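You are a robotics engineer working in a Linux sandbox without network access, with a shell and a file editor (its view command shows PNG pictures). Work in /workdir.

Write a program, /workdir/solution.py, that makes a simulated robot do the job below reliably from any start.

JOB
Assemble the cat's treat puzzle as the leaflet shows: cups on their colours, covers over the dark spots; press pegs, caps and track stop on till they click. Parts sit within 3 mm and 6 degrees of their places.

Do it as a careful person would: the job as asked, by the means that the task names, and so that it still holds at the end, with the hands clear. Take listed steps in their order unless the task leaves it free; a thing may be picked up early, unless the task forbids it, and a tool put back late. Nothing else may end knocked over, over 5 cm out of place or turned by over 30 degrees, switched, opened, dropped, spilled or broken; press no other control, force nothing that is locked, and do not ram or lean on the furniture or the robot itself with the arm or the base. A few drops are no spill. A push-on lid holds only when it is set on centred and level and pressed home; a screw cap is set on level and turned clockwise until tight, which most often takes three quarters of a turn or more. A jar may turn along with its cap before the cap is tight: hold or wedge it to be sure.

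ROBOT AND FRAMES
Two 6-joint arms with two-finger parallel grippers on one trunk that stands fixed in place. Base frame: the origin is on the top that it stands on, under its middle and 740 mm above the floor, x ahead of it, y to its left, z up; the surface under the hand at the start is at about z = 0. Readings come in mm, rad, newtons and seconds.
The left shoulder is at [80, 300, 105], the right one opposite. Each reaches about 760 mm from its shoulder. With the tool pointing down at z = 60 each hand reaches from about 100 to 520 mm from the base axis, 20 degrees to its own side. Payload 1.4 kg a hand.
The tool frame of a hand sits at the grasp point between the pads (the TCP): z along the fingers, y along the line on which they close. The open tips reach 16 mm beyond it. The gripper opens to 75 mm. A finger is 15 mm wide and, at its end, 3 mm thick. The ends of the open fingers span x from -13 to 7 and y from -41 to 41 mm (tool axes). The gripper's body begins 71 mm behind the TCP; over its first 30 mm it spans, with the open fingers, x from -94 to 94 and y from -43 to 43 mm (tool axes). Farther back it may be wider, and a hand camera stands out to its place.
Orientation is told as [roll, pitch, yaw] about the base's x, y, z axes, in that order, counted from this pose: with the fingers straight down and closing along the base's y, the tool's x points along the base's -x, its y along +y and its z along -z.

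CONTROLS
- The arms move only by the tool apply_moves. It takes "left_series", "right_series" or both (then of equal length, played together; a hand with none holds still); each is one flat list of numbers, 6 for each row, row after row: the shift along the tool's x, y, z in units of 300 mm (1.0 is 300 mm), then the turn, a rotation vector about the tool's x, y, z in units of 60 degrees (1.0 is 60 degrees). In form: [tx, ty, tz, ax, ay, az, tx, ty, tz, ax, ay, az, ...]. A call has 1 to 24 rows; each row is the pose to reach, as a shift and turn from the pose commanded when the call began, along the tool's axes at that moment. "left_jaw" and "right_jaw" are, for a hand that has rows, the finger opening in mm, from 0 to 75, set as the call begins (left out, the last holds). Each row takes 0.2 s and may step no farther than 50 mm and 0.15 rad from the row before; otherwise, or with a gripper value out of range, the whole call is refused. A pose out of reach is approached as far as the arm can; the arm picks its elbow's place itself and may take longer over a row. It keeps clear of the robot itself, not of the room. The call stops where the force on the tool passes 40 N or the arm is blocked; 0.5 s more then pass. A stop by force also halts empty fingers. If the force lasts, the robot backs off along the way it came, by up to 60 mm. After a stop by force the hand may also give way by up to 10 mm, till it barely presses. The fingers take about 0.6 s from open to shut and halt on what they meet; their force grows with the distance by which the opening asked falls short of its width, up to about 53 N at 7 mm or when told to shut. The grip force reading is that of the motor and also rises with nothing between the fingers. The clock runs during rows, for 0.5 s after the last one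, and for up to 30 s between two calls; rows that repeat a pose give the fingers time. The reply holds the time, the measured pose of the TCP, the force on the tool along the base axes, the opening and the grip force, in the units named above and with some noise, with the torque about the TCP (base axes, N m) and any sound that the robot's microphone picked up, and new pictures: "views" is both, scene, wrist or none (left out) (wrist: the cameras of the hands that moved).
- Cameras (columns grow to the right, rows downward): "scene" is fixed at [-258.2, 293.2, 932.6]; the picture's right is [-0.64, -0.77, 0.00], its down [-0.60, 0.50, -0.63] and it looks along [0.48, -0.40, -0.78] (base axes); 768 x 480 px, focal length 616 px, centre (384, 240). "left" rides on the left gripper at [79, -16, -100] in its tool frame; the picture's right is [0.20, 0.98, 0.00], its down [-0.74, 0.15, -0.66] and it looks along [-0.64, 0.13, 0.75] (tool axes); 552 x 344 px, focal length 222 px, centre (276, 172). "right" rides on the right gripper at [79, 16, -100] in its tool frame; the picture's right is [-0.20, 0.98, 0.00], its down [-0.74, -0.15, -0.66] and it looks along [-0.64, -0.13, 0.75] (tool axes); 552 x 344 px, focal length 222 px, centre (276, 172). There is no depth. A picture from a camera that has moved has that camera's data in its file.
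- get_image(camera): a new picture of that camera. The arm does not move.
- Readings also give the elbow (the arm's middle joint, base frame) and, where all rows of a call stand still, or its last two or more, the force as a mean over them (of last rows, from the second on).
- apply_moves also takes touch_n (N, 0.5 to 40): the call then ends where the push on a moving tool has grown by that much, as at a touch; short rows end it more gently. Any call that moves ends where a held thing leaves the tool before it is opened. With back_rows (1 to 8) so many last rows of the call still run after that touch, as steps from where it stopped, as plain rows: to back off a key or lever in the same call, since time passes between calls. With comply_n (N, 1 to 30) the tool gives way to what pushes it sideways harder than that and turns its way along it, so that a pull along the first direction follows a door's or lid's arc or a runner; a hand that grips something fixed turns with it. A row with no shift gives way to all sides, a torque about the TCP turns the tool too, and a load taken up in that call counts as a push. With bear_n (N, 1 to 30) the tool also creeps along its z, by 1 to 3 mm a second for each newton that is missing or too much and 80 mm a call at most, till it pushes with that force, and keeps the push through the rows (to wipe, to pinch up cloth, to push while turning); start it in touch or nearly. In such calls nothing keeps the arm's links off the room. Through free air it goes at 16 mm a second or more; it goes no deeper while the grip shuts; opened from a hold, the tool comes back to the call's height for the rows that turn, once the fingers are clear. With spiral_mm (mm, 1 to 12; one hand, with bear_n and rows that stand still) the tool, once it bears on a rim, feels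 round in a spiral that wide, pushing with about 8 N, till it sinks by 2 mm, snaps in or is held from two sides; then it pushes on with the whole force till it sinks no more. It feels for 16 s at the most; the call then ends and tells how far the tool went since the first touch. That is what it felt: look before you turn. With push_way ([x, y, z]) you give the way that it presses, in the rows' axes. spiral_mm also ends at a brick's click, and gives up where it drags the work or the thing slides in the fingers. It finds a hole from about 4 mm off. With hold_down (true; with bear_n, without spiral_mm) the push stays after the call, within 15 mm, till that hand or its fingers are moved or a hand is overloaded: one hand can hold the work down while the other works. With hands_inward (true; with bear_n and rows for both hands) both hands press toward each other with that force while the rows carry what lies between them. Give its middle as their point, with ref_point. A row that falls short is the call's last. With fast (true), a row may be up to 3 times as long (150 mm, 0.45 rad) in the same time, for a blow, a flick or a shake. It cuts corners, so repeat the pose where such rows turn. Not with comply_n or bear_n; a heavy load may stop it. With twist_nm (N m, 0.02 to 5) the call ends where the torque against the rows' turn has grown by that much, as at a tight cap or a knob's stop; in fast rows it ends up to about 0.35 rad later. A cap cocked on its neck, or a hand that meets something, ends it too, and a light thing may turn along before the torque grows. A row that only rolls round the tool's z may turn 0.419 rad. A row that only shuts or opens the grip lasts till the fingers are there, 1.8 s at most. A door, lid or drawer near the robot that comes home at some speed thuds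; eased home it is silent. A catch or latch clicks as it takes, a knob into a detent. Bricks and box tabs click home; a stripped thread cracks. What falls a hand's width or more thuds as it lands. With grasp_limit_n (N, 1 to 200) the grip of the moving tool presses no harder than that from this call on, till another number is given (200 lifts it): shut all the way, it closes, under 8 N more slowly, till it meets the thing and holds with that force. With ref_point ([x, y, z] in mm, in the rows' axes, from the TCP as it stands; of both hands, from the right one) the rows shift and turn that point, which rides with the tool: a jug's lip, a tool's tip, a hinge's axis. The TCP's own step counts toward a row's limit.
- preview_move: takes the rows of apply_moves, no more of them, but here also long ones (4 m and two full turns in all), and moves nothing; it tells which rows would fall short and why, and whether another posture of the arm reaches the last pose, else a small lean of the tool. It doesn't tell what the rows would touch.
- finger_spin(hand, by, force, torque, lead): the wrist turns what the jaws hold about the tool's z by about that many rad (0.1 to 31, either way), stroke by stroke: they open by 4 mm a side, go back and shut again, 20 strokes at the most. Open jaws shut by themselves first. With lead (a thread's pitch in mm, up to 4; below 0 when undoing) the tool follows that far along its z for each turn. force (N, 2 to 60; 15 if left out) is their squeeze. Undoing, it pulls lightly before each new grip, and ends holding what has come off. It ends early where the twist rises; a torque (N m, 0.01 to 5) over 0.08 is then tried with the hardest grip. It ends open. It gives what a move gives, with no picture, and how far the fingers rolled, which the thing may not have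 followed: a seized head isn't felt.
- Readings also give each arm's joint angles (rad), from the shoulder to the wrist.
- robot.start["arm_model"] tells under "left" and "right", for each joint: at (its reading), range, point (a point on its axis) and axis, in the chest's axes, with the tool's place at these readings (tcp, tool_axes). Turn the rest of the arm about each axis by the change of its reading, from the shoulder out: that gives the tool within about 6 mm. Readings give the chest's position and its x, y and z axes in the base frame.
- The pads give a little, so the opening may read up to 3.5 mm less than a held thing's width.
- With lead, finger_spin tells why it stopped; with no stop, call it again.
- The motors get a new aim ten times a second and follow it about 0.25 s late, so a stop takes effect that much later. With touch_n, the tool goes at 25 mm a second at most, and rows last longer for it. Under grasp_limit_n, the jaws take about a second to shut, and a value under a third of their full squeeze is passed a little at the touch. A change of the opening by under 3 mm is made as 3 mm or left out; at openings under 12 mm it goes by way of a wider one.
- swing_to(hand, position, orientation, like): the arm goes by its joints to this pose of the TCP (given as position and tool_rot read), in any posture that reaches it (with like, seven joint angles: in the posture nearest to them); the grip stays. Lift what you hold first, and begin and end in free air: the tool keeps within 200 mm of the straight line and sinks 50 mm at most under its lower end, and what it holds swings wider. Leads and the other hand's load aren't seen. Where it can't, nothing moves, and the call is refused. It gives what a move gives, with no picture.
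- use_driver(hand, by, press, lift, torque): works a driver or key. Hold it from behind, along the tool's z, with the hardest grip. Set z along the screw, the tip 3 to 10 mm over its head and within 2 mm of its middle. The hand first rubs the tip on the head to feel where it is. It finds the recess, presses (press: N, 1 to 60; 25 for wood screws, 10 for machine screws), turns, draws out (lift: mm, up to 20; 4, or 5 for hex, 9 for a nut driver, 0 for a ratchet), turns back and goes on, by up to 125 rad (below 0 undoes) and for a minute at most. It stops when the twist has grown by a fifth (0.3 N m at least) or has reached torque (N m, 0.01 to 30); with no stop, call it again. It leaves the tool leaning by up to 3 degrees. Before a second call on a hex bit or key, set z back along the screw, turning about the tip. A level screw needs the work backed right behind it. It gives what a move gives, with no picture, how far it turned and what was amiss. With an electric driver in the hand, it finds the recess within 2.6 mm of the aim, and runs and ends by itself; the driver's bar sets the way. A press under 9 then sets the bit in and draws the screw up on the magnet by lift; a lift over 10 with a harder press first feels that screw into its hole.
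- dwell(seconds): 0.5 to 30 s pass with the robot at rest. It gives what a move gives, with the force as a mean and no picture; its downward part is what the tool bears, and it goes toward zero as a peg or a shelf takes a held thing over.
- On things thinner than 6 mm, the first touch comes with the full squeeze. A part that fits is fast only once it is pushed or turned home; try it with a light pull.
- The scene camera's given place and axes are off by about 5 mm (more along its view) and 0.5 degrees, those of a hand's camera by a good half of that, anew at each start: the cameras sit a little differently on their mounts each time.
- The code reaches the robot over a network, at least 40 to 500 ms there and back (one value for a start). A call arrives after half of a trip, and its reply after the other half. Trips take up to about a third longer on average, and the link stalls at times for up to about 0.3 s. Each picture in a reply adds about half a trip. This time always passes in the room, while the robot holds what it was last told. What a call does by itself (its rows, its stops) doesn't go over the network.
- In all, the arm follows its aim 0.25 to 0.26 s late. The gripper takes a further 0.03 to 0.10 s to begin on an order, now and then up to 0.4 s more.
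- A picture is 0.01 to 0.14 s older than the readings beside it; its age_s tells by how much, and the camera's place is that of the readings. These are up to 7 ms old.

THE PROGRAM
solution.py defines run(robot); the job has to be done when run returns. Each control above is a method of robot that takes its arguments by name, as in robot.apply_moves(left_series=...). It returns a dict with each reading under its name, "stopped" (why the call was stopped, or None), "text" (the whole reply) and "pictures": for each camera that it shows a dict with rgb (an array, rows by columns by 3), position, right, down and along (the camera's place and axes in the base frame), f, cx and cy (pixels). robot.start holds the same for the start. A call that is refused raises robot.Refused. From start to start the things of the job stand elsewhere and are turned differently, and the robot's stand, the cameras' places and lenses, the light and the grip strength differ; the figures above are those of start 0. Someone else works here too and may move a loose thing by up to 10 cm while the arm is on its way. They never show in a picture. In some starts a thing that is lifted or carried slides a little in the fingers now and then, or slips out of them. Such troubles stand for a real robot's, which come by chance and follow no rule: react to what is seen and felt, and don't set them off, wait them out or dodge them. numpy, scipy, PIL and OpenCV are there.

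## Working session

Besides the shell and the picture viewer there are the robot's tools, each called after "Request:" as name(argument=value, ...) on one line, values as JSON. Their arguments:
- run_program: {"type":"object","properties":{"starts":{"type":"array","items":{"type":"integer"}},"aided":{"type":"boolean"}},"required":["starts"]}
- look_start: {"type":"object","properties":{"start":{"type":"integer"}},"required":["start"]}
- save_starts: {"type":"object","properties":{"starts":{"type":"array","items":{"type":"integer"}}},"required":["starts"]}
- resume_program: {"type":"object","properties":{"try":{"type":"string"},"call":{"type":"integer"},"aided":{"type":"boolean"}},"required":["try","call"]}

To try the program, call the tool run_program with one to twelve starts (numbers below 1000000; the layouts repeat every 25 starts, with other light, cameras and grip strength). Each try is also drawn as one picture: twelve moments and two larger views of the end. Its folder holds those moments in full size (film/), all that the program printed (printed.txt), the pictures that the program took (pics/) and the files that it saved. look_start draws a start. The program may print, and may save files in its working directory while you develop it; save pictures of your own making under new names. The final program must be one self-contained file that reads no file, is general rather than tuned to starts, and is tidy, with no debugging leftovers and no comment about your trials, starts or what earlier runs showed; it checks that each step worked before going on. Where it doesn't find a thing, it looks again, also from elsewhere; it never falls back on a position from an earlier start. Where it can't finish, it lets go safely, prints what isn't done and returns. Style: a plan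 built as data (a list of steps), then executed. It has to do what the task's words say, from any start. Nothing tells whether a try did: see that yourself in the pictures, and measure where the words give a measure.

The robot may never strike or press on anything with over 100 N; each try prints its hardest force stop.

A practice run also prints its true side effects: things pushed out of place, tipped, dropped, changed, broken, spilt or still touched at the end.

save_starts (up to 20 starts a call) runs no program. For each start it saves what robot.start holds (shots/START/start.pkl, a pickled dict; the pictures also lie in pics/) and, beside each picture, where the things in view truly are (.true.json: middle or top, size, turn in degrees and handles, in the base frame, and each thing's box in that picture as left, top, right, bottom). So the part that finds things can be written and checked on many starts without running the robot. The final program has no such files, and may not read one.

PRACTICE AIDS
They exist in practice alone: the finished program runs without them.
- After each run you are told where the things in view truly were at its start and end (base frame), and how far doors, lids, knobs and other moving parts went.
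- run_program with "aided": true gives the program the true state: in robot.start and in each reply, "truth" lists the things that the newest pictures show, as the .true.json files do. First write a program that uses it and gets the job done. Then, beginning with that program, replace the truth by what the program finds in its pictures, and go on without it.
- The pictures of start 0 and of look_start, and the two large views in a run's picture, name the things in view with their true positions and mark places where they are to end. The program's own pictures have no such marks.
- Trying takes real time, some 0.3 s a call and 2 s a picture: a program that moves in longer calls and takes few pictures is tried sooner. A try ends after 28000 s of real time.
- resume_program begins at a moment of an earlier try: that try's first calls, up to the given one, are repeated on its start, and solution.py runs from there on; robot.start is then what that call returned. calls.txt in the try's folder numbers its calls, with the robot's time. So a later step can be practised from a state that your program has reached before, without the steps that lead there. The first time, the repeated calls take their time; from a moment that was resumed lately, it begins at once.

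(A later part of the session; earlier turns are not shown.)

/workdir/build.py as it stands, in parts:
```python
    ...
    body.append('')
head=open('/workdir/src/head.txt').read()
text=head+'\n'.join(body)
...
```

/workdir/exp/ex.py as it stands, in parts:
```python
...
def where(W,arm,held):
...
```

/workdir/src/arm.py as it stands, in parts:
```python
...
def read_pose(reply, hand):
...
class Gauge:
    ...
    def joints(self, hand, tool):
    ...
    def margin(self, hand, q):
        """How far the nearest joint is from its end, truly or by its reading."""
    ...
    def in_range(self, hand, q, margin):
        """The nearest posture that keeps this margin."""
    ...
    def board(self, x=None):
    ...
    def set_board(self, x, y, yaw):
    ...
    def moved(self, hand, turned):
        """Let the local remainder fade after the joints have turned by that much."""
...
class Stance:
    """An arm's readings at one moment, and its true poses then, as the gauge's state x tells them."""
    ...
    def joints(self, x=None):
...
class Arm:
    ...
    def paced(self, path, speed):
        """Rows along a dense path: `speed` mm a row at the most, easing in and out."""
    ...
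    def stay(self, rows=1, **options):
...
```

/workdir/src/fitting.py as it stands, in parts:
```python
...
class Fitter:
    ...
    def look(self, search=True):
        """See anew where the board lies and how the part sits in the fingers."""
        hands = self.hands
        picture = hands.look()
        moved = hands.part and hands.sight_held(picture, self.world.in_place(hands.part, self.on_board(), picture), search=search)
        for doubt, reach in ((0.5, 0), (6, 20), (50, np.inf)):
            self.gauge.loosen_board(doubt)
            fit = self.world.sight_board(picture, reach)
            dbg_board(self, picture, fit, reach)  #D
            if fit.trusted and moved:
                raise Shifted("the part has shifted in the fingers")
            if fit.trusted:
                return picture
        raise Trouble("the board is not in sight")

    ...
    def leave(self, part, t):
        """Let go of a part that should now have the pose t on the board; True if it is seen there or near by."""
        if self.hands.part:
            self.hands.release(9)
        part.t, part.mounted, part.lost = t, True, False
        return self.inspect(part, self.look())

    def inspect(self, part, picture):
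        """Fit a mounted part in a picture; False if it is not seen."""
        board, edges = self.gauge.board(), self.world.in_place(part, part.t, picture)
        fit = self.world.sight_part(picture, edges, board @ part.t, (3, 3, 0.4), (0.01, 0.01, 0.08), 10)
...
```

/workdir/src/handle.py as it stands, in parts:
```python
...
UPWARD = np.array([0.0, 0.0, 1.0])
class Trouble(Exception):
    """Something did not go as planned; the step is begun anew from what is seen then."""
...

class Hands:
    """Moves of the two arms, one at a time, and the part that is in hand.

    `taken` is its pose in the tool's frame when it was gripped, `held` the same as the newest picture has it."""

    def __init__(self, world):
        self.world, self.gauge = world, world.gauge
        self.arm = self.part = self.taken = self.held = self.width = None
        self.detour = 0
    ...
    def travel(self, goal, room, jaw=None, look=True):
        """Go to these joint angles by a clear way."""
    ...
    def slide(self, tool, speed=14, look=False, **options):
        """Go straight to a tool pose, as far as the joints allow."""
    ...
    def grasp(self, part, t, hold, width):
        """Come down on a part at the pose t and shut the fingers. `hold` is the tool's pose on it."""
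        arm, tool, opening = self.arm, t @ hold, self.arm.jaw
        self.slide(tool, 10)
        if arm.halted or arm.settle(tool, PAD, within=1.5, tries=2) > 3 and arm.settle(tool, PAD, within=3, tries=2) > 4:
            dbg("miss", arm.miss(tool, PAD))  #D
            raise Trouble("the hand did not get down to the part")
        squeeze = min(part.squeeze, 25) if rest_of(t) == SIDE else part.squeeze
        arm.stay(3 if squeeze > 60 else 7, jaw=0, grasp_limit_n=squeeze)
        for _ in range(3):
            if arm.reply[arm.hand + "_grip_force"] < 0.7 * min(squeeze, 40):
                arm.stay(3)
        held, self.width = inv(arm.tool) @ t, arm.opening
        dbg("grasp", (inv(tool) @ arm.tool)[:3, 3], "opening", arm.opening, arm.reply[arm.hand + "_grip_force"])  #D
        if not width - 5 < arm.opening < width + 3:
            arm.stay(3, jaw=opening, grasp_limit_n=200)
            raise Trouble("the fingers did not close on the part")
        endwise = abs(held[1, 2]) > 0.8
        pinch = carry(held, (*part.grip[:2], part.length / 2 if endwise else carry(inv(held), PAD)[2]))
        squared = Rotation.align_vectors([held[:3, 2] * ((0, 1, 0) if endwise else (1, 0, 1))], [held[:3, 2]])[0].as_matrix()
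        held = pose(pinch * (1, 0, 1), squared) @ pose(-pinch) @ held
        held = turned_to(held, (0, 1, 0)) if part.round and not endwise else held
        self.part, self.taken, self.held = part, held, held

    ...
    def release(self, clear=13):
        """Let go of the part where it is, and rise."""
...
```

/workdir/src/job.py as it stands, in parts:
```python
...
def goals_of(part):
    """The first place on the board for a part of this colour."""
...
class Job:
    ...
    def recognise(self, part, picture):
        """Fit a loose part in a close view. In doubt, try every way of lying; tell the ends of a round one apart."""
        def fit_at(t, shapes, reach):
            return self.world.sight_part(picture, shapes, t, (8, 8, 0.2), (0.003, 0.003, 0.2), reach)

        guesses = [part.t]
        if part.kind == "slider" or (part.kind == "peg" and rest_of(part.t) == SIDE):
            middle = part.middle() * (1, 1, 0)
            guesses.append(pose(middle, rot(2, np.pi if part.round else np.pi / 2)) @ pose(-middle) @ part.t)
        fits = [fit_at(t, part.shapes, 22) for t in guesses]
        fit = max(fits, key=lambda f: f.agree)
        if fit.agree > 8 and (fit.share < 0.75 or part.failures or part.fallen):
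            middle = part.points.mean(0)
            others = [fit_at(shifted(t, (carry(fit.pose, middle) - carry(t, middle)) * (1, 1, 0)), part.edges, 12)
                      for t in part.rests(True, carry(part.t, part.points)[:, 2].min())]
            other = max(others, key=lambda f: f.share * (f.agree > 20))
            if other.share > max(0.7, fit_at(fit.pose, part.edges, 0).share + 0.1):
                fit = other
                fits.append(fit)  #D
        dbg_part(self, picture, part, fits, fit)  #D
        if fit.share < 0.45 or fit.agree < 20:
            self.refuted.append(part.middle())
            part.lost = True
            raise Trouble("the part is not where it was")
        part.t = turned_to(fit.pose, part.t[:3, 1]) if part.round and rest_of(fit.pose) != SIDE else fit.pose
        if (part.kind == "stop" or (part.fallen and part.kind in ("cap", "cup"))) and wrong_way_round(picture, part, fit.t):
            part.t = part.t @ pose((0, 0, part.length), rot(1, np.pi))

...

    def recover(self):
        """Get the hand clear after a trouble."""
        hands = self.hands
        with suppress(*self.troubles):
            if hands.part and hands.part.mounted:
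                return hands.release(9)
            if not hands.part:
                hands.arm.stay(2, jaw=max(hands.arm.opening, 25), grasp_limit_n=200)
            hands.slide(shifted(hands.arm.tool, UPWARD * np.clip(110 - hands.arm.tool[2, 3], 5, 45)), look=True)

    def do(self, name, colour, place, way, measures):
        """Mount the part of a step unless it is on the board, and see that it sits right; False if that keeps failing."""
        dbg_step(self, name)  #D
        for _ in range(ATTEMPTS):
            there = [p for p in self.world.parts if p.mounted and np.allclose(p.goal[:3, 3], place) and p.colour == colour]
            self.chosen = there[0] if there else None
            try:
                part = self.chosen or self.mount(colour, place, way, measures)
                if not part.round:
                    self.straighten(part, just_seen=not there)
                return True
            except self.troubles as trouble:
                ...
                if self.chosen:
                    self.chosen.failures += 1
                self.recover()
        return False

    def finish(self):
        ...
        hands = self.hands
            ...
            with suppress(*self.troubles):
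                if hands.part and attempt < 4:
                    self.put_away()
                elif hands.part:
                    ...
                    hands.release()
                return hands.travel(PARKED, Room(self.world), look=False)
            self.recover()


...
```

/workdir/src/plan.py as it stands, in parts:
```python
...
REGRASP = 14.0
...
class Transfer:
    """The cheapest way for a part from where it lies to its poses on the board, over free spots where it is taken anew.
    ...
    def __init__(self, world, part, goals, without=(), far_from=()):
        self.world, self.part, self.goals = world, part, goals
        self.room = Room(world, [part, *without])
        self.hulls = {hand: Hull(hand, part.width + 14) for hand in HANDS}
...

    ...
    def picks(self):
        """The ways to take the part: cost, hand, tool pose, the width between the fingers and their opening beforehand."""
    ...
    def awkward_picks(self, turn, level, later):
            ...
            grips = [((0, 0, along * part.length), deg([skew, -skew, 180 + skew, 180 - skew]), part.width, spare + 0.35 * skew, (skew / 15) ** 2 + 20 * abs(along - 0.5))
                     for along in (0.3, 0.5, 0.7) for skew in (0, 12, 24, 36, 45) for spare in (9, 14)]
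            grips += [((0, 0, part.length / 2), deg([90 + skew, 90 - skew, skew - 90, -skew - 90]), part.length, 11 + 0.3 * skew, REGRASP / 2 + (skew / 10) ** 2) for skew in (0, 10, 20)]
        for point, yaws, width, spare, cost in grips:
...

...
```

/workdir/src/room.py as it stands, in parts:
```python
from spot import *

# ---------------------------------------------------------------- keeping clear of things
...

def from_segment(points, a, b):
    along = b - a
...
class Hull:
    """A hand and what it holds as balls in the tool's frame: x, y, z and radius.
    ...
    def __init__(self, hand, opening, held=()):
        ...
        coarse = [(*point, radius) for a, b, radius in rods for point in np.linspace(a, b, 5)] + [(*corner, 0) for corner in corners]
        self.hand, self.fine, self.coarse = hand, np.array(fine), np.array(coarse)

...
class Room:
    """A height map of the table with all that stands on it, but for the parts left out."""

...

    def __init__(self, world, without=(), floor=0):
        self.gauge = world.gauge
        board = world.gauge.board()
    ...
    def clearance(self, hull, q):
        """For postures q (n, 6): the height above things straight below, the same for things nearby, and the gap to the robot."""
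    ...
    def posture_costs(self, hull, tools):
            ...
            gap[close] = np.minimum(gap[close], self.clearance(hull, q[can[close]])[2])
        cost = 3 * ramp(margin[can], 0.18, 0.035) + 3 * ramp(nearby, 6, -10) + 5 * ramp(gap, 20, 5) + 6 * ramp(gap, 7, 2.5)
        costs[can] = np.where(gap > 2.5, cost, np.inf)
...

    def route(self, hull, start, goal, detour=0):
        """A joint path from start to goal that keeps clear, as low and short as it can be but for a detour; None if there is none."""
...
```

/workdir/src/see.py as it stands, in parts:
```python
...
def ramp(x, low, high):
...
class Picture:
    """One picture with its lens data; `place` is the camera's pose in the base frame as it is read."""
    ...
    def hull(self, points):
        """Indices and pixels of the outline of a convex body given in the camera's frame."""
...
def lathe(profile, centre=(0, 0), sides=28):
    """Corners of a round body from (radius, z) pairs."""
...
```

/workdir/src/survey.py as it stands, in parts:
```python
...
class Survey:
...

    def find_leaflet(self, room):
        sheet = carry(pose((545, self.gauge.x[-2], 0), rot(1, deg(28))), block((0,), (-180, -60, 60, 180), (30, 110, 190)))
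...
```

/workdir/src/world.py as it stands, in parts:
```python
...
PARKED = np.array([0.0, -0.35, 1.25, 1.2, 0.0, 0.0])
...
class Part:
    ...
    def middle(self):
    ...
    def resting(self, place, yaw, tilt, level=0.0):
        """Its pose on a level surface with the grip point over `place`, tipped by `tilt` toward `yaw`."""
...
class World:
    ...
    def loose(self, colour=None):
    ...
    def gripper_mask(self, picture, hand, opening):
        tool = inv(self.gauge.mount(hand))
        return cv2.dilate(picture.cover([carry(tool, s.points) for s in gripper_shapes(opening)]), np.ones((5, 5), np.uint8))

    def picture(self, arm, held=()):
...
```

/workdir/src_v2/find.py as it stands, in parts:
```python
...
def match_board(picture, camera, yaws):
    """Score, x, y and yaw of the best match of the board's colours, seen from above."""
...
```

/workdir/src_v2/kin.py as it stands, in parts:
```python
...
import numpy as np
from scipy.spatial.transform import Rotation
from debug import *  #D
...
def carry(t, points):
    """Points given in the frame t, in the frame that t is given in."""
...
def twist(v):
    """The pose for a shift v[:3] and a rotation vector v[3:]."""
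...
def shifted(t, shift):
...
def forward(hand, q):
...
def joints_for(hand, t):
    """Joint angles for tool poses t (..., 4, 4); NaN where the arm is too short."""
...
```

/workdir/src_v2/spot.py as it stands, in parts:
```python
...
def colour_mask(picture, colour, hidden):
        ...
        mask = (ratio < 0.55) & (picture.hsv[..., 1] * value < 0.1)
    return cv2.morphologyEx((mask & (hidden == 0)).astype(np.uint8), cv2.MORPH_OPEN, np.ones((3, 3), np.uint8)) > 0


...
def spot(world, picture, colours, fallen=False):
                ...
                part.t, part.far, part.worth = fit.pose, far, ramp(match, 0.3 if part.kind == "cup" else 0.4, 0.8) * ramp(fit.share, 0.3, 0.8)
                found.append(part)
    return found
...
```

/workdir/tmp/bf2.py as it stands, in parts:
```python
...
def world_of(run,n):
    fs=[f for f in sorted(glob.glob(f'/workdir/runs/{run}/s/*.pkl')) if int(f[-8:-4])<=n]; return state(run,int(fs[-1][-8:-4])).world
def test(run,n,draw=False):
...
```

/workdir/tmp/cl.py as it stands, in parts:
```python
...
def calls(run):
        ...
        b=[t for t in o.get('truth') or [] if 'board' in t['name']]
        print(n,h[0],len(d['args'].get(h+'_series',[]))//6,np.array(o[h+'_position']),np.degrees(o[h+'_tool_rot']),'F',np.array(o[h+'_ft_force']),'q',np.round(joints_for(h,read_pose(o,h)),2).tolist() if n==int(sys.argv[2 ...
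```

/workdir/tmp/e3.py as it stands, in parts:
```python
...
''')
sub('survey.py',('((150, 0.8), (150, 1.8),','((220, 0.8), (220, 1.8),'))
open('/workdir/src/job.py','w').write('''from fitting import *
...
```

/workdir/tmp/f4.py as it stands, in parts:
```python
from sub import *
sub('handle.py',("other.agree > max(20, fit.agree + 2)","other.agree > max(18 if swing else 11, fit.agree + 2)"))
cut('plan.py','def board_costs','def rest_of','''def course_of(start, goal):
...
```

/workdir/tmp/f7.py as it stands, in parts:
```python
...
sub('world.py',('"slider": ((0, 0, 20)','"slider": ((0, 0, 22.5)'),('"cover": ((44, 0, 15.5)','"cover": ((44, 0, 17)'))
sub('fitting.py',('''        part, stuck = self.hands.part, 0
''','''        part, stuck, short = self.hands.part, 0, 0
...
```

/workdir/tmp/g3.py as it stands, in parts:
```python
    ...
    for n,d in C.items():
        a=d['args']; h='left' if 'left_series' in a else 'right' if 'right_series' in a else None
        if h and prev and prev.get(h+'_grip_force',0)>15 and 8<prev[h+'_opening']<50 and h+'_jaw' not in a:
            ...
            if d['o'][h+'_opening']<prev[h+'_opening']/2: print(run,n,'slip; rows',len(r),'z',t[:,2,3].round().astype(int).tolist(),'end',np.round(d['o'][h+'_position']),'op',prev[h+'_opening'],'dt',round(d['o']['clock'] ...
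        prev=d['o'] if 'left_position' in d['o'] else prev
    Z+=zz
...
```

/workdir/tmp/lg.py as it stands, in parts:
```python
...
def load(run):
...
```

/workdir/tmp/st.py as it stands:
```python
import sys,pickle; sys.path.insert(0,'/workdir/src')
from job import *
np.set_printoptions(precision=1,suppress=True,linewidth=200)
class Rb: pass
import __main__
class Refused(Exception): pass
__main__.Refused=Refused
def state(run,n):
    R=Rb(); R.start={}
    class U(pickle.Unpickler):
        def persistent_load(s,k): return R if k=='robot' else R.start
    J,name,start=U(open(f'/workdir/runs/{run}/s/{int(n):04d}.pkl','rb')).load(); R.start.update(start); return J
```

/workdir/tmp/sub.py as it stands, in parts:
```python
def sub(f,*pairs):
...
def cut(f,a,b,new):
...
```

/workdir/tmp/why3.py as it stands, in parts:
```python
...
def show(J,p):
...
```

```bash
cd /workdir/tmp; cat why3.py; cat mc.py; cat > g4.py <<'E'
from st import *
J=state('025_start14',504); p=J.world.loose('orange')[0]; print(p.middle())
T=Transfer(J.world,p,goals_of(p)); P=sorted(T.picks(),key=lambda o:o[0]); print(len(P))
for h in HANDS:
    for c,hand,tool,w,op in [o for o in P if o[1]==h][:400:12][:8]:
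        q=J.world.gauge.joints(hand,tool[None]); print(hand,round(c,1),np.degrees(np.arcsin(tool[2,:2])),op,[np.round(x,1) for x in T.room.clearance(Hull(hand,op),q)],q.round(2))
E
python g4.py
```

```text
from why import *
import time
def show(J,p):
    t0=time.time(); T=Transfer(J.world,p,goals_of(p)); t1=time.time(); P=sorted(T.picks(),key=lambda o:o[0]); t2=time.time()
    print(p.kind,p.middle(),len(P),'t %.1f %.1f'%(t1-t0,t2-t1))
    for c,h,t,w,o in P[:3]: print('   %.1f'%c,h,'skew %.0f lean %.0f roll %.0f'%tuple(np.degrees(np.arcsin([np.clip(t[:3,1]@p.t[:3,2],-1,1),t[2,0],t[2,1]]))),w,round(o),'gap',T.room.clearance(Hull(h,o),J.world.gauge.joints(h,np.array([t,above(t,20),above(t,40)])))[2])
if __name__=='__main__':
  for s,c in ((14,(117,-221)),(20,(123,-360)),(20,(542,-670)),(21,(180,265)),(17,0)):
    run=f'023_start{s}'; J=state(run,last(run))
    if c: p=min(J.world.loose(),key=lambda p:np.linalg.norm(p.middle()[:2]-c))
    else:
        p=J.world.loose('black')[0]; p.t=p.resting((307,-394),deg(12),deg(90)); p.t=shifted(p.t,((307,-394,0)-p.middle())*(1,1,0))
    show(J,p)
from why import *
rng=np.random.default_rng(int(sys.argv[1])); J=state(sys.argv[2],last(sys.argv[2])); W=J.world; W.parts=[p for p in W.parts if p.mounted]
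print('board',W.gauge.x[-3:],[W.gauge.terms(h)[5][:3] for h in HANDS])
for kind,col in (('peg','orange'),('stop','black'),('cap','white'),('cup','red'),('slider','teal'),('cover','purple')):
    p=Part(kind,col); tilt=deg({'peg':94,'stop':90}.get(kind,0)); p.t=p.resting((300,0),0,tilt); T=Transfer(W,p,goals_of(p)); bad=[]; n=0; aw=0
    while n<int(sys.argv[3]):
        b=ARM_BASE[HANDS[rng.integers(2)]]; r=rng.choice([rng.uniform(60,170),rng.uniform(560,660)]); a=rng.uniform(-1.8,1.8); c=b+r*np.array([np.cos(a),np.sin(a)])
        yaw=rng.uniform(0,6.28); p.t=p.resting(c,yaw,tilt); P=carry(p.t,p.points)
        if abs(c[1]-W.gauge.x[-2])>560 or c[0]<50 or c[0]>640 or T.room.height(P,1).max()>0 or min(np.linalg.norm(c-x) for x in ARM_BASE.values())<r-1: continue
        n+=1; O=T.picks()
        if not O: bad.append((c.round().astype(int).tolist(),round(np.degrees(yaw))%180,round(r)))
    print(kind,len(bad),'of',n,bad,flush=True)
[ 117.4 -221.4    8.4]
135
left 78.2 [36.  -5.7] 48.0 [array([0.5]), array([0.5]), array([8.7])] [[-1.2  0.8  1.4  0.7 -0.6 -1.9]]
left 91.0 [-52.   -8.6] 43.900000000000006 [array([0.1]), array([0.1]), array([3.6])] [[-1.3  0.6  1.7  0.  -0.5  0.2]]
right 70.4 [28.  -6.2] 34.7 [array([1.5]), array([10.]), array([8.7])] [[0.1 0.  2.5 1.1 0.2 0.7]]
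right 72.4 [28.  0.] 43.900000000000006 [array([3.1]), array([12.3]), array([10.6])] [[0.2 0.  2.5 1.1 0.2 0.5]]
right 73.1 [20.  -6.6] 34.7 [array([1.5]), array([14.1]), array([8.7])] [[ 0.2 -0.1  2.5  1.1  0.2  0.7]]
right 74.2 [36.  -5.7] 34.7 [array([0.5]), array([0.5]), array([14.])] [[0.1 0.2 2.4 1.1 0.3 0.5]]
right 74.8 [36.  -5.7] 39.7 [array([0.5]), array([0.5]), array([12.8])] [[0.1 0.2 2.4 1.1 0.3 0.5]]
right 75.1 [ 20.  -13.1] 26.3 [array([1.]), array([12.5]), array([9.3])] [[ 0.1 -0.1  2.5  1.1  0.2  1. ]]
right 75.6 [36.  0.] 54.0 [array([3.]), array([4.4]), array([20.5])] [[0.5 0.3 2.3 1.2 0.2 0.2]]
right 77.3 [36.  0.] 42.05 [array([3.5]), array([5.]), array([19.5])] [[0.2 0.2 2.4 1.2 0.2 0.3]]
```

```bash
cd /workdir/runs; for r in 0{19,20,21,22,23,25}_start*; do awk -v r=$r '/ take /{t=$0} /not where it was/{if(!w){w=1; tk=t; c=0}} w==1&&/ take /&&$0!=tk{print r, tk, "->", $0; w=2}' $r/dbg.txt | sed 's/cost [0-9.]* lean -*[0-9]*//g; s/roll -*[0-9]* open [0-9]*//g; s/  */ /g'; done; cd ../tmp; cat > g5.py <<'E'
import json,glob,numpy as np
out=[]
for s in range(25):
    seen={}
    for f in glob.glob(f'/workdir/shots/{s}/pics/*.true.json')+glob.glob(f'/workdir/shots/{s}/*.true.json'):
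        T=json.load(open(f)); T=T if isinstance(T,list) else T.get('things',T)
        for t in T:
            c=t.get('centre') or t.get('middle')
            if c and 'board' not in t['name'] and 'leaf' not in t['name']: seen[(t['name'],round(c[0]),round(c[1]))]=min(np.hypot(c[0]-60,c[1]-y) for y in(300,-300))
    out+=[(round(r),s,k[0].split()[-1]) for k,r in seen.items()]
print(len(out)); print(sorted(out)[-22:]); print(sorted(out)[:14])
E
python g5.py
```

```text
019_start7 595 take right [201.2 63.9 92.7] 0 -> 600 take right [257.8 -56.6 38.9] 1
020_start1 158 take left [398.1 434.6 11.3] 0 -> 162 take left [470.7 404.4 11.3] 0
020_start3 618 take left [350.7 -29.3 8.5] 1 -> 621 take right [312.2 -90.5 8.4] 1
021_start12 133 take right [ 505.5 -442.6 9.9] 1 -> 137 take right [ 410.9 -423.4 10. ] 1
021_start13 167 take left [518.5 300. 10.2] 0 -> 171 take left [583.4 317.1 10.6] 0
021_start8 184 take left [152.7 733. 10.3] 0 -> 188 take left [ 88.1 748.6 10.6] 0
022_start8 418 take right [ 361.1 -110. 8.3] 1 -> 423 take right [409.6 -81.8 8.3] 1
023_start18 82 take right [ 134. -549.8 11.5] 2 -> 86 take right [ 117.4 -561.7 20.4] 0
025_start14 37 take left [490.8 125.5 20.6] 0 -> 41 take left [526.3 179.1 20.5] 0
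025_start17 530 take right [ 263. -194.3 53.3] 0 -> 538 take right [ 408.7 -360.5 38.4] 1
025_start20 102 take right [ 542.8 -670. 9.7] 1 -> 106 take right [ 634.6 -667.1 9.8] 1
025_start21 38 take left [329.5 65. 20.5] 0 -> 43 take left [239.3 69.6 20.4] 0
375
[(526, 8, 'cap'), (527, 17, 'cover'), (529, 0, 'cup'), (532, 14, 'cover'), (533, 11, 'slider'), (537, 5, 'cover'), (539, 23, 'slider'), (542, 18, 'peg'), (542, 20, 'peg'), (543, 8, 'slider'), (549, 1, 'cap'), (551, 2, 'cup'), (556, 15, 'cup'), (556, 21, 'cup'), (564, 17, 'peg'), (576, 0, 'peg'), (578, 21, 'cover'), (579, 6, 'slider'), (589, 3, 'cup'), (609, 20, 'stop'), (647, 8, 'cup'), (651, 23, 'stop')]
[(91, 23, 'peg'), (102, 14, 'cover'), (107, 12, 'peg'), (108, 13, 'cup'), (109, 21, 'cap'), (112, 9, 'cup'), (114, 5, 'slider'), (116, 0, 'slider'), (121, 5, 'cap'), (122, 4, 'stop'), (122, 21, 'peg'), (126, 7, 'stop'), (130, 22, 'slider'), (131, 6, 'peg')]
```

```bash
cd /workdir/src; cat find.py; ls ../runs/025_start17/film ../runs/025_start17/pics | head -30; cat ../tmp/sub.py
```

```text
from arm import *

# ---------------------------------------------------------------- finding the board and the leaflet
BOARD = board_shapes()


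def plan_view(picture, camera, xs, ys, height):
    """What the picture shows of a level plane, on a grid: colours, and whether each point is in sight."""
    seen_at = carry(inv(camera), np.stack(np.meshgrid(xs, ys, [height], indexing="ij"), -1)[:, :, 0].reshape(-1, 3))
    pixels = picture.project(seen_at).reshape(len(xs), len(ys), 2)
    return picture.sample(pixels), picture.inside(pixels) & (seen_at[:, 2] > 8).reshape(pixels.shape[:2]) & (picture.at(picture.hidden, pixels) == 0)


def match_board(picture, camera, yaws):
    """Score, x, y and yaw of the best match of the board's colours, seen from above."""
    cell = 4.0
    xs, ys = np.arange(-150, 800, cell), np.arange(-750, 750, cell)
    rgb, seen = plan_view(picture, camera, xs, ys, BOARD_TOP)
    hsv = hsv_of(rgb)
    maps = {colour: (likeness(hsv, colour) * seen).astype(np.float32) for colour in (*WELLS, "wood", "white")}
    grid = np.stack(np.meshgrid(*[np.arange(-56, 57) * cell] * 2, indexing="ij"), -1)
    best = (-1.0, 0.0, 0.0, 0.0)
    for yaw in yaws:
        u, v = np.moveaxis(grid @ rot(2, yaw)[:2, :2], -1, 0)
        outside = np.maximum(np.abs(u) - 180, np.abs(v) - 100)
        rails = (np.abs(np.abs(v - TRACK) - 21) < 8) & (np.abs(u + 88) < 88)
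        stamps = {colour: np.abs(np.hypot(u - at[0], v - at[1]) - 22) < 7 for colour, at in WELLS.items()}
        wood = (outside < 0) & ~rails & ~sum(np.hypot(u - at[0], v - at[1]) < 28 for at in WELLS.values()).astype(bool)
        rim = (outside > 6) & (outside < 22)
        stamps = {colour: stamp / stamp.sum() for colour, stamp in stamps.items()}
        stamps["white"], stamps["wood"] = rails / rails.sum() - 0.7 * wood / wood.sum(), 3 * wood / wood.sum() - 1.5 * rim / rim.sum()
        score = sum(cv2.matchTemplate(maps[colour], stamp.astype(np.float32), cv2.TM_CCORR) for colour, stamp in stamps.items()) / 8
        i, j = np.unravel_index(score.argmax(), score.shape)
        best = max(best, (float(score[i, j]), xs[i + 56], ys[j + 56], yaw))
    return best


LEAFLET = np.array([[int(c) for c in row] for row in """
    0111122212122222121111122223 0121012222122222231111121222 1000012200012421111232111242 0000000100111111232122343222
    0154200001354312455434555542 1667763113454434444444445554 0025763124444413445432346554 1000110111234411123431113454
    2110014300112321111332111242 1232101111001111111111011122 2455532125410001110123244111 2445443344443200343224465211
    2344443102343113334444344311 1113444100011002334344333101 2243244100420000024555433000 1022000004876310016888777640
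    1046610156667775115778777740 1344431135676777515777777740 1134442000136775114666777750 1111221101011341114444666620
    """.split()], float)  # how dark the print is, in squares of 15 mm


def match_leaflet(views, board_y):
    """The pose of the middle of the leaflet's lower edge, from (picture, camera) pairs, and how well the print matches there."""
    up, across = np.meshgrid(292.5 - 15 * np.arange(20), 202.5 - 15 * np.arange(28), indexing="ij")
    sheet = np.stack([up * np.cos(deg(62)), across, up * np.sin(deg(62))], -1).reshape(-1, 3)
    best = np.array([540.0, board_y, 0.0])
    for steps, counts, blur in (((14, 14, 0.09), (6, 16, 4), 9), ((5, 5, 0.03), (4, 4, 4), 5), ((2, 2, 0.01), (3, 3, 3), 5)):
        tries = best + block(*[np.arange(-n, n + 1) * step for step, n in zip(steps, counts)])
        points = carry(pose(tries * (1, 1, 0), rot(2, tries[:, 2])), sheet).astype(np.float32)
        score, weight = np.zeros(len(tries)), 0.0
        for picture, camera in views:
            sigma = blur * picture.f / np.linalg.norm(camera[:3, 3] - (best[0] + 70, best[1], 130))
            dark = cv2.GaussianBlur(1 - picture.rgb[..., 2], (0, 0), sigma)
            pixels = picture.project(carry(inv(camera), points))
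            seen = picture.inside(pixels) & (picture.at(picture.hidden, pixels) == 0)
            count = seen.sum(1, keepdims=True) + 1e-6
            a, b = [(v - (v * seen).sum(1, keepdims=True) / count) * seen for v in (picture.at(dark, pixels), LEAFLET.ravel())]
            score += (a * b).sum(1) / np.sqrt((a * a).sum(1) * (b * b).sum(1) + 1e-6) * count[:, 0]
            weight += count[:, 0]
        best = tries[(score / np.sqrt(weight + 200)).argmax()]
    return pose(best * (1, 1, 0), rot(2, best[2])), (score / (weight + 100)).max()
../runs/025_start17/film:
00_0s.png
01_63s.png
02_104s.png
03_184s.png
04_289s.png
05_399s.png
06_615s.png
07_801s.png
08_990s.png
09_1221s.png
10_1431s.png
11_1716s.png

../runs/025_start17/pics:
000_left.json
000_left.png
000_right.json
000_right.png
000_scene.json
000_scene.png
005_left.json
005_left.png
006_left.json
006_left.png
008_left.json
008_left.png
011_left.json
011_left.png
012_left.json
def sub(f,*pairs):
    f='/workdir/src/'+f; s=open(f).read()
    for a,b in pairs:
        assert s.count(a)==1,(f,s.count(a),a); s=s.replace(a,b)
    open(f,'w').write(s)
def cut(f,a,b,new):
    f='/workdir/src/'+f; s=open(f).read(); i=s.index(a); j=s.index(b,i) if b else len(s)
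    open(f,'w').write(s[:i]+new+s[j:])
```

```bash
cd /workdir/tmp; cp -r ../src ../src_v3; cat > p1.py <<'E'
from sub import *
cut('room.py','    def route(',None,'''    def way_cost(self, hull, path):
        """The cost of a joint path, infinite if it is not clear, and how much lower (mm) each of its postures could be."""
        below, nearby, gap = self.clearance(hull, path)
        lowest = (self.gauge.tool(hull.hand, path)[:, 2] @ np.c_[hull.fine[:, :3], np.ones(len(hull.fine))].T - hull.fine[:, 3]).min(1)
        costs = 8 * ramp(nearby, 16, -5) + 12 * ramp(below, 16, 0) + 4 * ramp(gap, 25, 5) + 2 * ramp(lowest, 62, 45) + 5 * hull.laden * ramp(lowest, 65, 200)
        steps = strides(np.diff(path, axis=0))
        clear = below.min() > min(1, below[0] - 1) and gap.min() > min(4, gap[0] - 1, max(gap[-1] - 1, 0)) and steps.max() < 3
        return (1 + costs[1:]) @ (steps + 0.1) if clear else np.inf, np.minimum(np.minimum(below, nearby) - 17, lowest - 60)

    def route(self, hull, start, goal, detour=0):
        """A clear joint path from start to goal, short but for a detour, and low if a part is carried; None if there is none."""
        hand = hull.hand

        def raised(q, by):
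            up = joints_for(hand, shifted(forward(hand, q), np.multiply.outer(by, (0, 0, 1))))
            return np.where(np.isfinite(up).all(-1, keepdims=True), self.gauge.in_range(hand, up, 0.04), q - np.multiply.outer(by, np.eye(6)[1] / 600))

        ways = [[raised(start, a), raised(goal, b)] for a, b in ((0, 0), (25, 25), (50, 10), (10, 50), (55, 55), (90, 90), (140, 140), (200, 200))]
        for lean, elbow in ((0.1, 1.4), (-0.2, 1.3), (0.5, 0.9)):
            high = [np.array([q[0], lean, elbow, 1.3, 0, q[5]]) for q in (start, goal)]
            ways += [[raised(start, by), *vias, raised(goal, by)] for by in (10, 70) for vias in (high, [np.mean(high, 0)])]
        best = (np.inf, None)
        for way in ways[3 * detour % len(ways):]:
            stops = [start, *way, goal]
            path = np.concatenate([[start]] + [np.linspace(a, b, 2 + int(strides(b - a)))[1:] for a, b in zip(stops, stops[1:])])
            if strides(np.diff(path, axis=0)).sum() < best[0]:
                cost, spare = self.way_cost(hull, path)
                options = [best, (cost, path)]
                if hull.laden and not detour:
                    ends = 7.0 * np.minimum(np.arange(len(path)), np.arange(len(path))[::-1])
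                    spare = uniform_filter1d(minimum_filter1d(np.maximum(spare, -90), 7), 7)
                    low = np.r_[[start], raised(path, -np.clip(spare, -ends, ends))[1:-1], [goal]]
                    options.append((self.way_cost(hull, low)[0], low))
                best = min(options, key=lambda option: option[0])
        return best[1]
''')
sub('room.py',('''def from_segment(''','''def strides(turns):
    """The lengths of joint moves, in steps small enough to check a way by."""
    return (np.abs(turns) * (1, 1, 1, 0.6, 0.5, 0.3)).max(-1) / 0.025


def from_segment('''),
("self.hand, self.fine, self.coarse = hand, np.array(fine), np.array(coarse)","self.hand, self.fine, self.coarse, self.laden = hand, np.array(fine), np.array(coarse), len(held) > 0"),
("from spot import *","from spot import *\nfrom scipy.ndimage import minimum_filter1d, uniform_filter1d"),
('''but for the parts left out."""''','''but for the parts left out. With more caution, narrow gaps cost more."""'''),
("def __init__(self, world, without=(), floor=0):\n        self.gauge = world.gauge","def __init__(self, world, without=(), floor=0, caution=1):\n        self.gauge, self.caution = world.gauge, caution"),
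("cost = 3 * ramp(margin[can], 0.18, 0.035) + 3 * ramp(nearby, 6, -10) + 5 * ramp(gap, 20, 5) + 6 * ramp(gap, 7, 2.5)","cost = 3 * ramp(margin[can], 0.18, 0.035) + 3 * ramp(nearby, 6, -10) + self.caution * (7 * ramp(gap, 24, 5) + 6 * ramp(gap, 7, 2.5))"))
sub('plan.py',("self.room = Room(world, [part, *without])","self.room = Room(world, [part, *without], caution=1 + min(part.failures, 5))"),
("for along in (0.3, 0.5, 0.7) for skew","for along in (0.2, 0.35, 0.5, 0.65, 0.8) for skew"),
("part.length, 11 + 0.3 * skew, REGRASP / 2 + (skew / 10) ** 2) for skew in (0, 10, 20)]","part.length + 2, 9 + 0.3 * min(skew, 20), REGRASP / 2 + (skew / 12) ** 2)\n                      for skew in (0, 10, 20, 30, 40)]"))
sub('handle.py',('''class Hands:''','''class BoardLost(Trouble):
    """The hand's camera does not find the board where it was."""


class Hands:'''),
('''        endwise = abs(held[1, 2]) > 0.8
''','''        endwise = width > part.width
'''),
('''        squared = Rotation.align_vectors([held[:3, 2] * ((0, 1, 0) if endwise else (1, 0, 1))], [held[:3, 2]])[0].as_matrix()
''','''        kept = (1, 0, 1) if not endwise else (0, 1, 0) if abs(held[1, 2]) > 0.96 else (1, 1, 1)
        squared = Rotation.align_vectors([held[:3, 2] * kept], [held[:3, 2]])[0].as_matrix()
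'''),
('''        if not width - 5 < arm.opening < width + 3:''','''        if not width - 6 < arm.opening < width + 3:'''))
sub('fitting.py',('raise Trouble("the board is not in sight")','raise BoardLost("the board is not in sight")'))
sub('survey.py',('''    def find_leaflet(''','''    def find_board_again(self):
        """Get the arm out of the way, and see in the scene camera whether the board has been moved."""
        self.hands.travel(PARKED, Room(self.world, floor=70), look=False)
        scene = Picture(self.world.robot.get_image(camera="scene")["pictures"]["scene"])
        place = match_board(scene, scene.place, self.gauge.x[-1] + deg(np.arange(-45, 46, 3)))[1:]
        dbg("board again", place)  #D
        if np.linalg.norm((place - self.gauge.x[-3:]) * (1, 1, 180)) > 25:
            self.gauge.set_board(*place)

    def find_leaflet('''))
sub('job.py',('''    def recover(self):
        """Get the hand clear after a trouble."""
''','''    def recover(self, trouble):
        """Get the hand clear after a trouble, and look for the board if that was missing."""
'''),
('''                return hands.release(9)
            if not hands.part:
                hands.arm.stay(2, jaw=max(hands.arm.opening, 25), grasp_limit_n=200)
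            hands.slide(shifted(hands.arm.tool, UPWARD * np.clip(110 - hands.arm.tool[2, 3], 5, 45)), look=True)
''','''                hands.release(9)
            elif not hands.part:
                hands.arm.stay(2, jaw=max(hands.arm.opening, 25), grasp_limit_n=200)
            hands.slide(shifted(hands.arm.tool, UPWARD * np.clip(100 - hands.arm.tool[2, 3], 5, 45)), look=True)
            if isinstance(trouble, BoardLost):
                self.survey.find_board_again()
'''),
('''                    self.chosen.failures += 1
                self.recover()''','''                    self.chosen.failures += 1
                self.recover(trouble)'''),
('''            with suppress(*self.troubles):
                if hands.part and attempt < 4:''','''            try:
                if hands.part and attempt < 4:'''),
('''look=False)
            self.recover()''','''look=False)
            except self.troubles as trouble:
                self.recover(trouble)'''),
('''        if fit.share < 0.45 or fit.agree < 20:
''','''        mounted = [carry(self.world.gauge.board(), p.middle()) for p in self.world.parts if p.mounted]
        taken = any(np.linalg.norm(carry(fit.pose, part.points.mean(0)) - middle) < 17 for middle in mounted)
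        if fit.share < (0.6 if part.middle()[2] > BOARD_TOP else 0.45) or fit.agree < 20 or taken:
'''))
sub('spot.py',("np.ones((3, 3), np.uint8))\n    else:","np.ones((5, 5), np.uint8))\n    else:"),
("                found.append(part)","                part.worth = ramp(part.worth, 0.3, 1) if level else part.worth\n                found.append(part)"))
s=open('/workdir/src/head.txt').read().replace("from scipy.spatial","from scipy.ndimage import minimum_filter1d, uniform_filter1d\nfrom scipy.spatial"); open('/workdir/src/head.txt','w').write(s)
E
python p1.py; cat > g6.py <<'E'
"compare routes on recorded laden moves"
from st import *
from cl import calls
import glob,os,time,importlib.util
src=open('/workdir/src_v3/room.py').read(); i=src.index('    def route('); ns=dict(globals()); exec('class Old:\n'+src[i:],ns)
R=[]
for run in sys.argv[1:]:
    C=calls(run); S=sorted(int(os.path.basename(f)[:4]) for f in glob.glob(f'/workdir/runs/{run}/s/*.pkl')); prev=None; cur=None
    for n,d in C.items():
        a=d['args']; h='left' if 'left_series' in a else 'right' if 'right_series' in a else None
        if h and prev and prev.get(h+'_grip_force',0)>15 and 8<prev[h+'_opening']<50 and h+'_jaw' not in a and len(a[h+'_series'])>6*8 and 'wrist' in a.get('views',''):
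            q0,q1=[joints_for(h,read_pose(o,h)) for o in (prev,d['o'])]
            if np.abs(q0-q1).max()>.3:
                k=max(s for s in S if s<=n)
                if k!=cur: J=state(run,k); cur=k
                g=J.world.gauge; q0,q1=[Stance(g,h,q,0*q).joints() for q in (q0,q1)]; t0=g.tool(h,q0)
                room=Room(J.world,[p for p in J.world.loose() if np.linalg.norm(p.middle()[:2]-t0[:2,3])<40]); H=Hull(h,18,[lathe([(9,-5),(9,25)])])
                t=time.time(); A=room.route(H,q0,q1); t=time.time()-t; B=ns['Old'].route(room,H,q0,q1)
                if A is None or B is None: print(run,n,A is None,B is None); continue
                R.append([x for P in (A,B) for x in (g.tool(h,P)[:,2,3].max(),g.tool(h,P)[:,2,3].mean(),len(J.world.arms[h].paced(P,42)) if 0 else strides(np.diff(P,axis=0)).sum(),room.clearance(H,P)[1][3:-3].min(),room.clearance(H,P)[0][3:-3].min())]+[t*1000])
                if (run,n)==('025_start17',483) or R[-1][0]>190: print(run,n,np.array(R[-1]))
        prev=d['o'] if 'left_position' in d['o'] else prev
R=np.array(R); print(len(R)); print(np.percentile(R,[5,25,50,75,95],axis=0))
E
python g6.py 025_start17 025_start22 025_start21
```

```text
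025_start17 483 [195.1 118.6  15.3  43.7  43.7 195.1 122.   15.3  49.5  49.5 174.5]
025_start22 173 [277.7 189.8  24.9  30.3  44.1 277.7 186.5  24.9  30.3  44.1 376.1]
025_start21 591 [229.7 159.3  12.1  24.8  36.2 229.7 154.6  12.1  24.8  36.2 141.8]
78
[[ 87.   78.5  12.3  10.8  17.2  94.8  82.5  12.8   7.1  19.6  74.5]
 [ 89.6  86.4  25.5  17.   20.8 114.9 101.9  27.6  24.1  30.  115.4]
 [104.7  90.2  32.5  22.4  30.7 132.6 105.3  35.8  33.9  40.4 145.9]
 [111.1  95.2  44.2  32.3  45.  208.4 133.1  46.3  43.5  46.2 231.3]
 [128.3 112.8  61.2  60.   60.  229.7 154.1  59.5  53.8  55.5 377.3]]
```

```bash
cd /workdir/tmp; cat > g7.py <<'E'
from st import *
from cl import calls
C=calls('025_start17'); J=state('025_start17',463); h='right'; g=J.world.gauge
q0=joints_for(h,read_pose(C[482]['o'],h)); r=np.reshape(C[483]['args'][h+'_series'],(-1,6)); q1=joints_for(h,forward(h,q0)@twist(r[-1]*np.repeat([300,np.pi/3],3)))
q0,q1=[Stance(g,h,q,0*q).joints() for q in (q0,q1)]; print(q0.round(2),q1.round(2))
room=Room(J.world,J.world.loose('orange')); H=Hull(h,18,[lathe([(9,-5),(9,25)])]); P=room.route(H,q0,q1); print(g.tool(h,P)[::3,:3,3].round().astype(int).tolist()); print([x[::3].round().tolist() for x in room.clearance(H,P)])
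J=state('025_start20',102); p=J.world.loose('black')[0]; p.t=p.resting((0,0),deg(105),deg(90)); 
from why3 import show
for c in ((637,-663),(645,-668),(655,-672)):
    p.t=shifted(p.t,((*c,0)-p.middle())*(1,1,0)); show(J,p)
J=state('025_start14',504); p=J.world.loose('orange')[0]
for p.failures in (0,1,2): show(J,p)
E
sed -i 's/^from why import \*/from st import */' why3.py; sed -i 's/Transfer(J.world,p,goals_of(p)); t1/Transfer(J.world,p,goals_of(p)); t1/' why3.py; python g7.py
```

```text
[-0.9  0.9  1.1  1.3  0.6  1.4] [-0.5  0.6  1.5  1.1 -0.9  1.7]
[[436, -586, 58], [435, -586, 104], [431, -575, 100], [425, -568, 96], [420, -565, 92], [413, -562, 89], [403, -560, 86], [392, -558, 86], [381, -558, 88], [374, -561, 91], [369, -564, 94], [366, -567, 93], [365, -569, 74]]
[[33.0, 79.0, 75.0, 70.0, 66.0, 63.0, 61.0, 60.0, 62.0, 65.0, 69.0, 70.0, 52.0], [33.0, 79.0, 75.0, 70.0, 66.0, 63.0, 61.0, 60.0, 62.0, 65.0, 69.0, 70.0, 52.0], [60.0, 60.0, 60.0, 60.0, 60.0, 60.0, 60.0, 60.0, 60.0, 60.0, 60.0, 60.0, 60.0]]
stop [ 637. -663.   10.] 9 t 1.6 2.2
   71.7 right skew 46 lean -52 roll 9 20 42 gap [60. 60. 60.]
   72.1 right skew 46 lean -52 roll 9 20 47 gap [60. 60. 60.]
   76.6 right skew 46 lean -52 roll 9 20 42 gap [60. 60. 60.]
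stop [ 645. -668.   10.] 3 t 1.5 2.0
   76.4 right skew 46 lean -52 roll 9 20 42 gap [60. 60. 60.]
   76.8 right skew 46 lean -52 roll 9 20 47 gap [60. 60. 60.]
   78.3 right skew 40 lean -52 roll 13 20 37 gap [60. 60. 60.]
stop [ 655. -672.   10.] 0 t 1.6 2.0
peg [ 117.4 -221.4    8.4] 218 t 1.7 4.7
   72.3 right skew 28 lean 28 roll -6 17.3 35 gap [ 8.7  6.9 12.7]
   72.3 right skew 16 lean 36 roll -6 17.3 30 gap [ 8.2  6.8 13. ]
   72.6 right skew 16 lean 28 roll -6 17.3 30 gap [ 6.8  4.8 10.6]
peg [ 117.4 -221.4    8.4] 218 t 1.4 4.6
   76.3 right skew 70 lean 28 roll 0 39 54 gap [18.9 15.9 19.5]
   77.0 right skew 70 lean 36 roll 0 39 54 gap [20.5 18.2 22.3]
   77.7 right skew 36 lean 36 roll 0 17.3 39 gap [12.6  9.3 13.5]
peg [ 117.4 -221.4    8.4] 218 t 1.5 4.7
   78.2 right skew 70 lean 28 roll 0 39 54 gap [18.9 15.9 19.5]
   78.3 right skew 70 lean 36 roll 0 39 54 gap [20.5 18.2 22.3]
   80.2 right skew 60 lean 36 roll 0 39 54 gap [23.2 20.7 21.6]
```

```bash
cd /workdir/tmp; grep -B3 -A1 "TROUBLE\|force" ../runs/025_start22/dbg.txt | grep -v "^[0-9]* board\|^[0-9]* held" | sed 's/  */ /g' | cut -c1-190
```

```text
42 ===== slider 1 clock 144 cpu 38
42 take right cost 21.2 lean -30 roll 0 open 32 [ 147. -203.4 20.6] 0
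45 !! right hand out of reach, approached as far as the arm can: row 19 (row 19: the arm would meet the robot's body; short by 7.0 mm and 0.035 rad) / right joints allow a turn about the too
45 TROUBLE the arm was stopped on its way
47 take right cost 20.1 lean -30 roll 0 open 32 [ 147. -203.4 20.6] 0
--
303 press 19 [0.2 0.7 5.9] [1.2, -0.3, 16.0] 0 true [-0.8 -0.5 5.5] t2
304 press 25 [1.2 1.7 3.1] [1.5, 0.9, 22.0] 0 true [ 0.2 -0.7 4.5] t2
305 press 30 [ 2.5 2.9 -0.8] [0.1, 0.2, 26.6] 0 true [ 0.2 -0.7 3.5] t2
306 !! stopped in row 2 (left hand): the force on the tool passed its limit at 40 N (the readings are from after the stop); the commanded pose is now the measured one left joints allow a tur
306 press 35 [ 0.7 -0.7 1.5] [0.0, -0.2, 3.1] 1 true [ 0.2 -0.7 0.5] t1
--
314 !! right hand out of reach, approached as far as the arm can: row 3 (row 3: the arm would meet the robot's body; short by 10.0 mm and 0.0 rad) / right joints allow a turn about the tool'
315 !! right hand out of reach, approached as far as the arm can: row 1 (row 1: the arm would meet the robot's body; short by 11.0 mm and 0.017 rad) / right joints allow a turn about the too
315 table at 17.2
315 TROUBLE the table is not where it should be
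317 take right cost 28.3 lean -45 roll 0 open 31 [ 85.6 -45.1 8.3] 1
```

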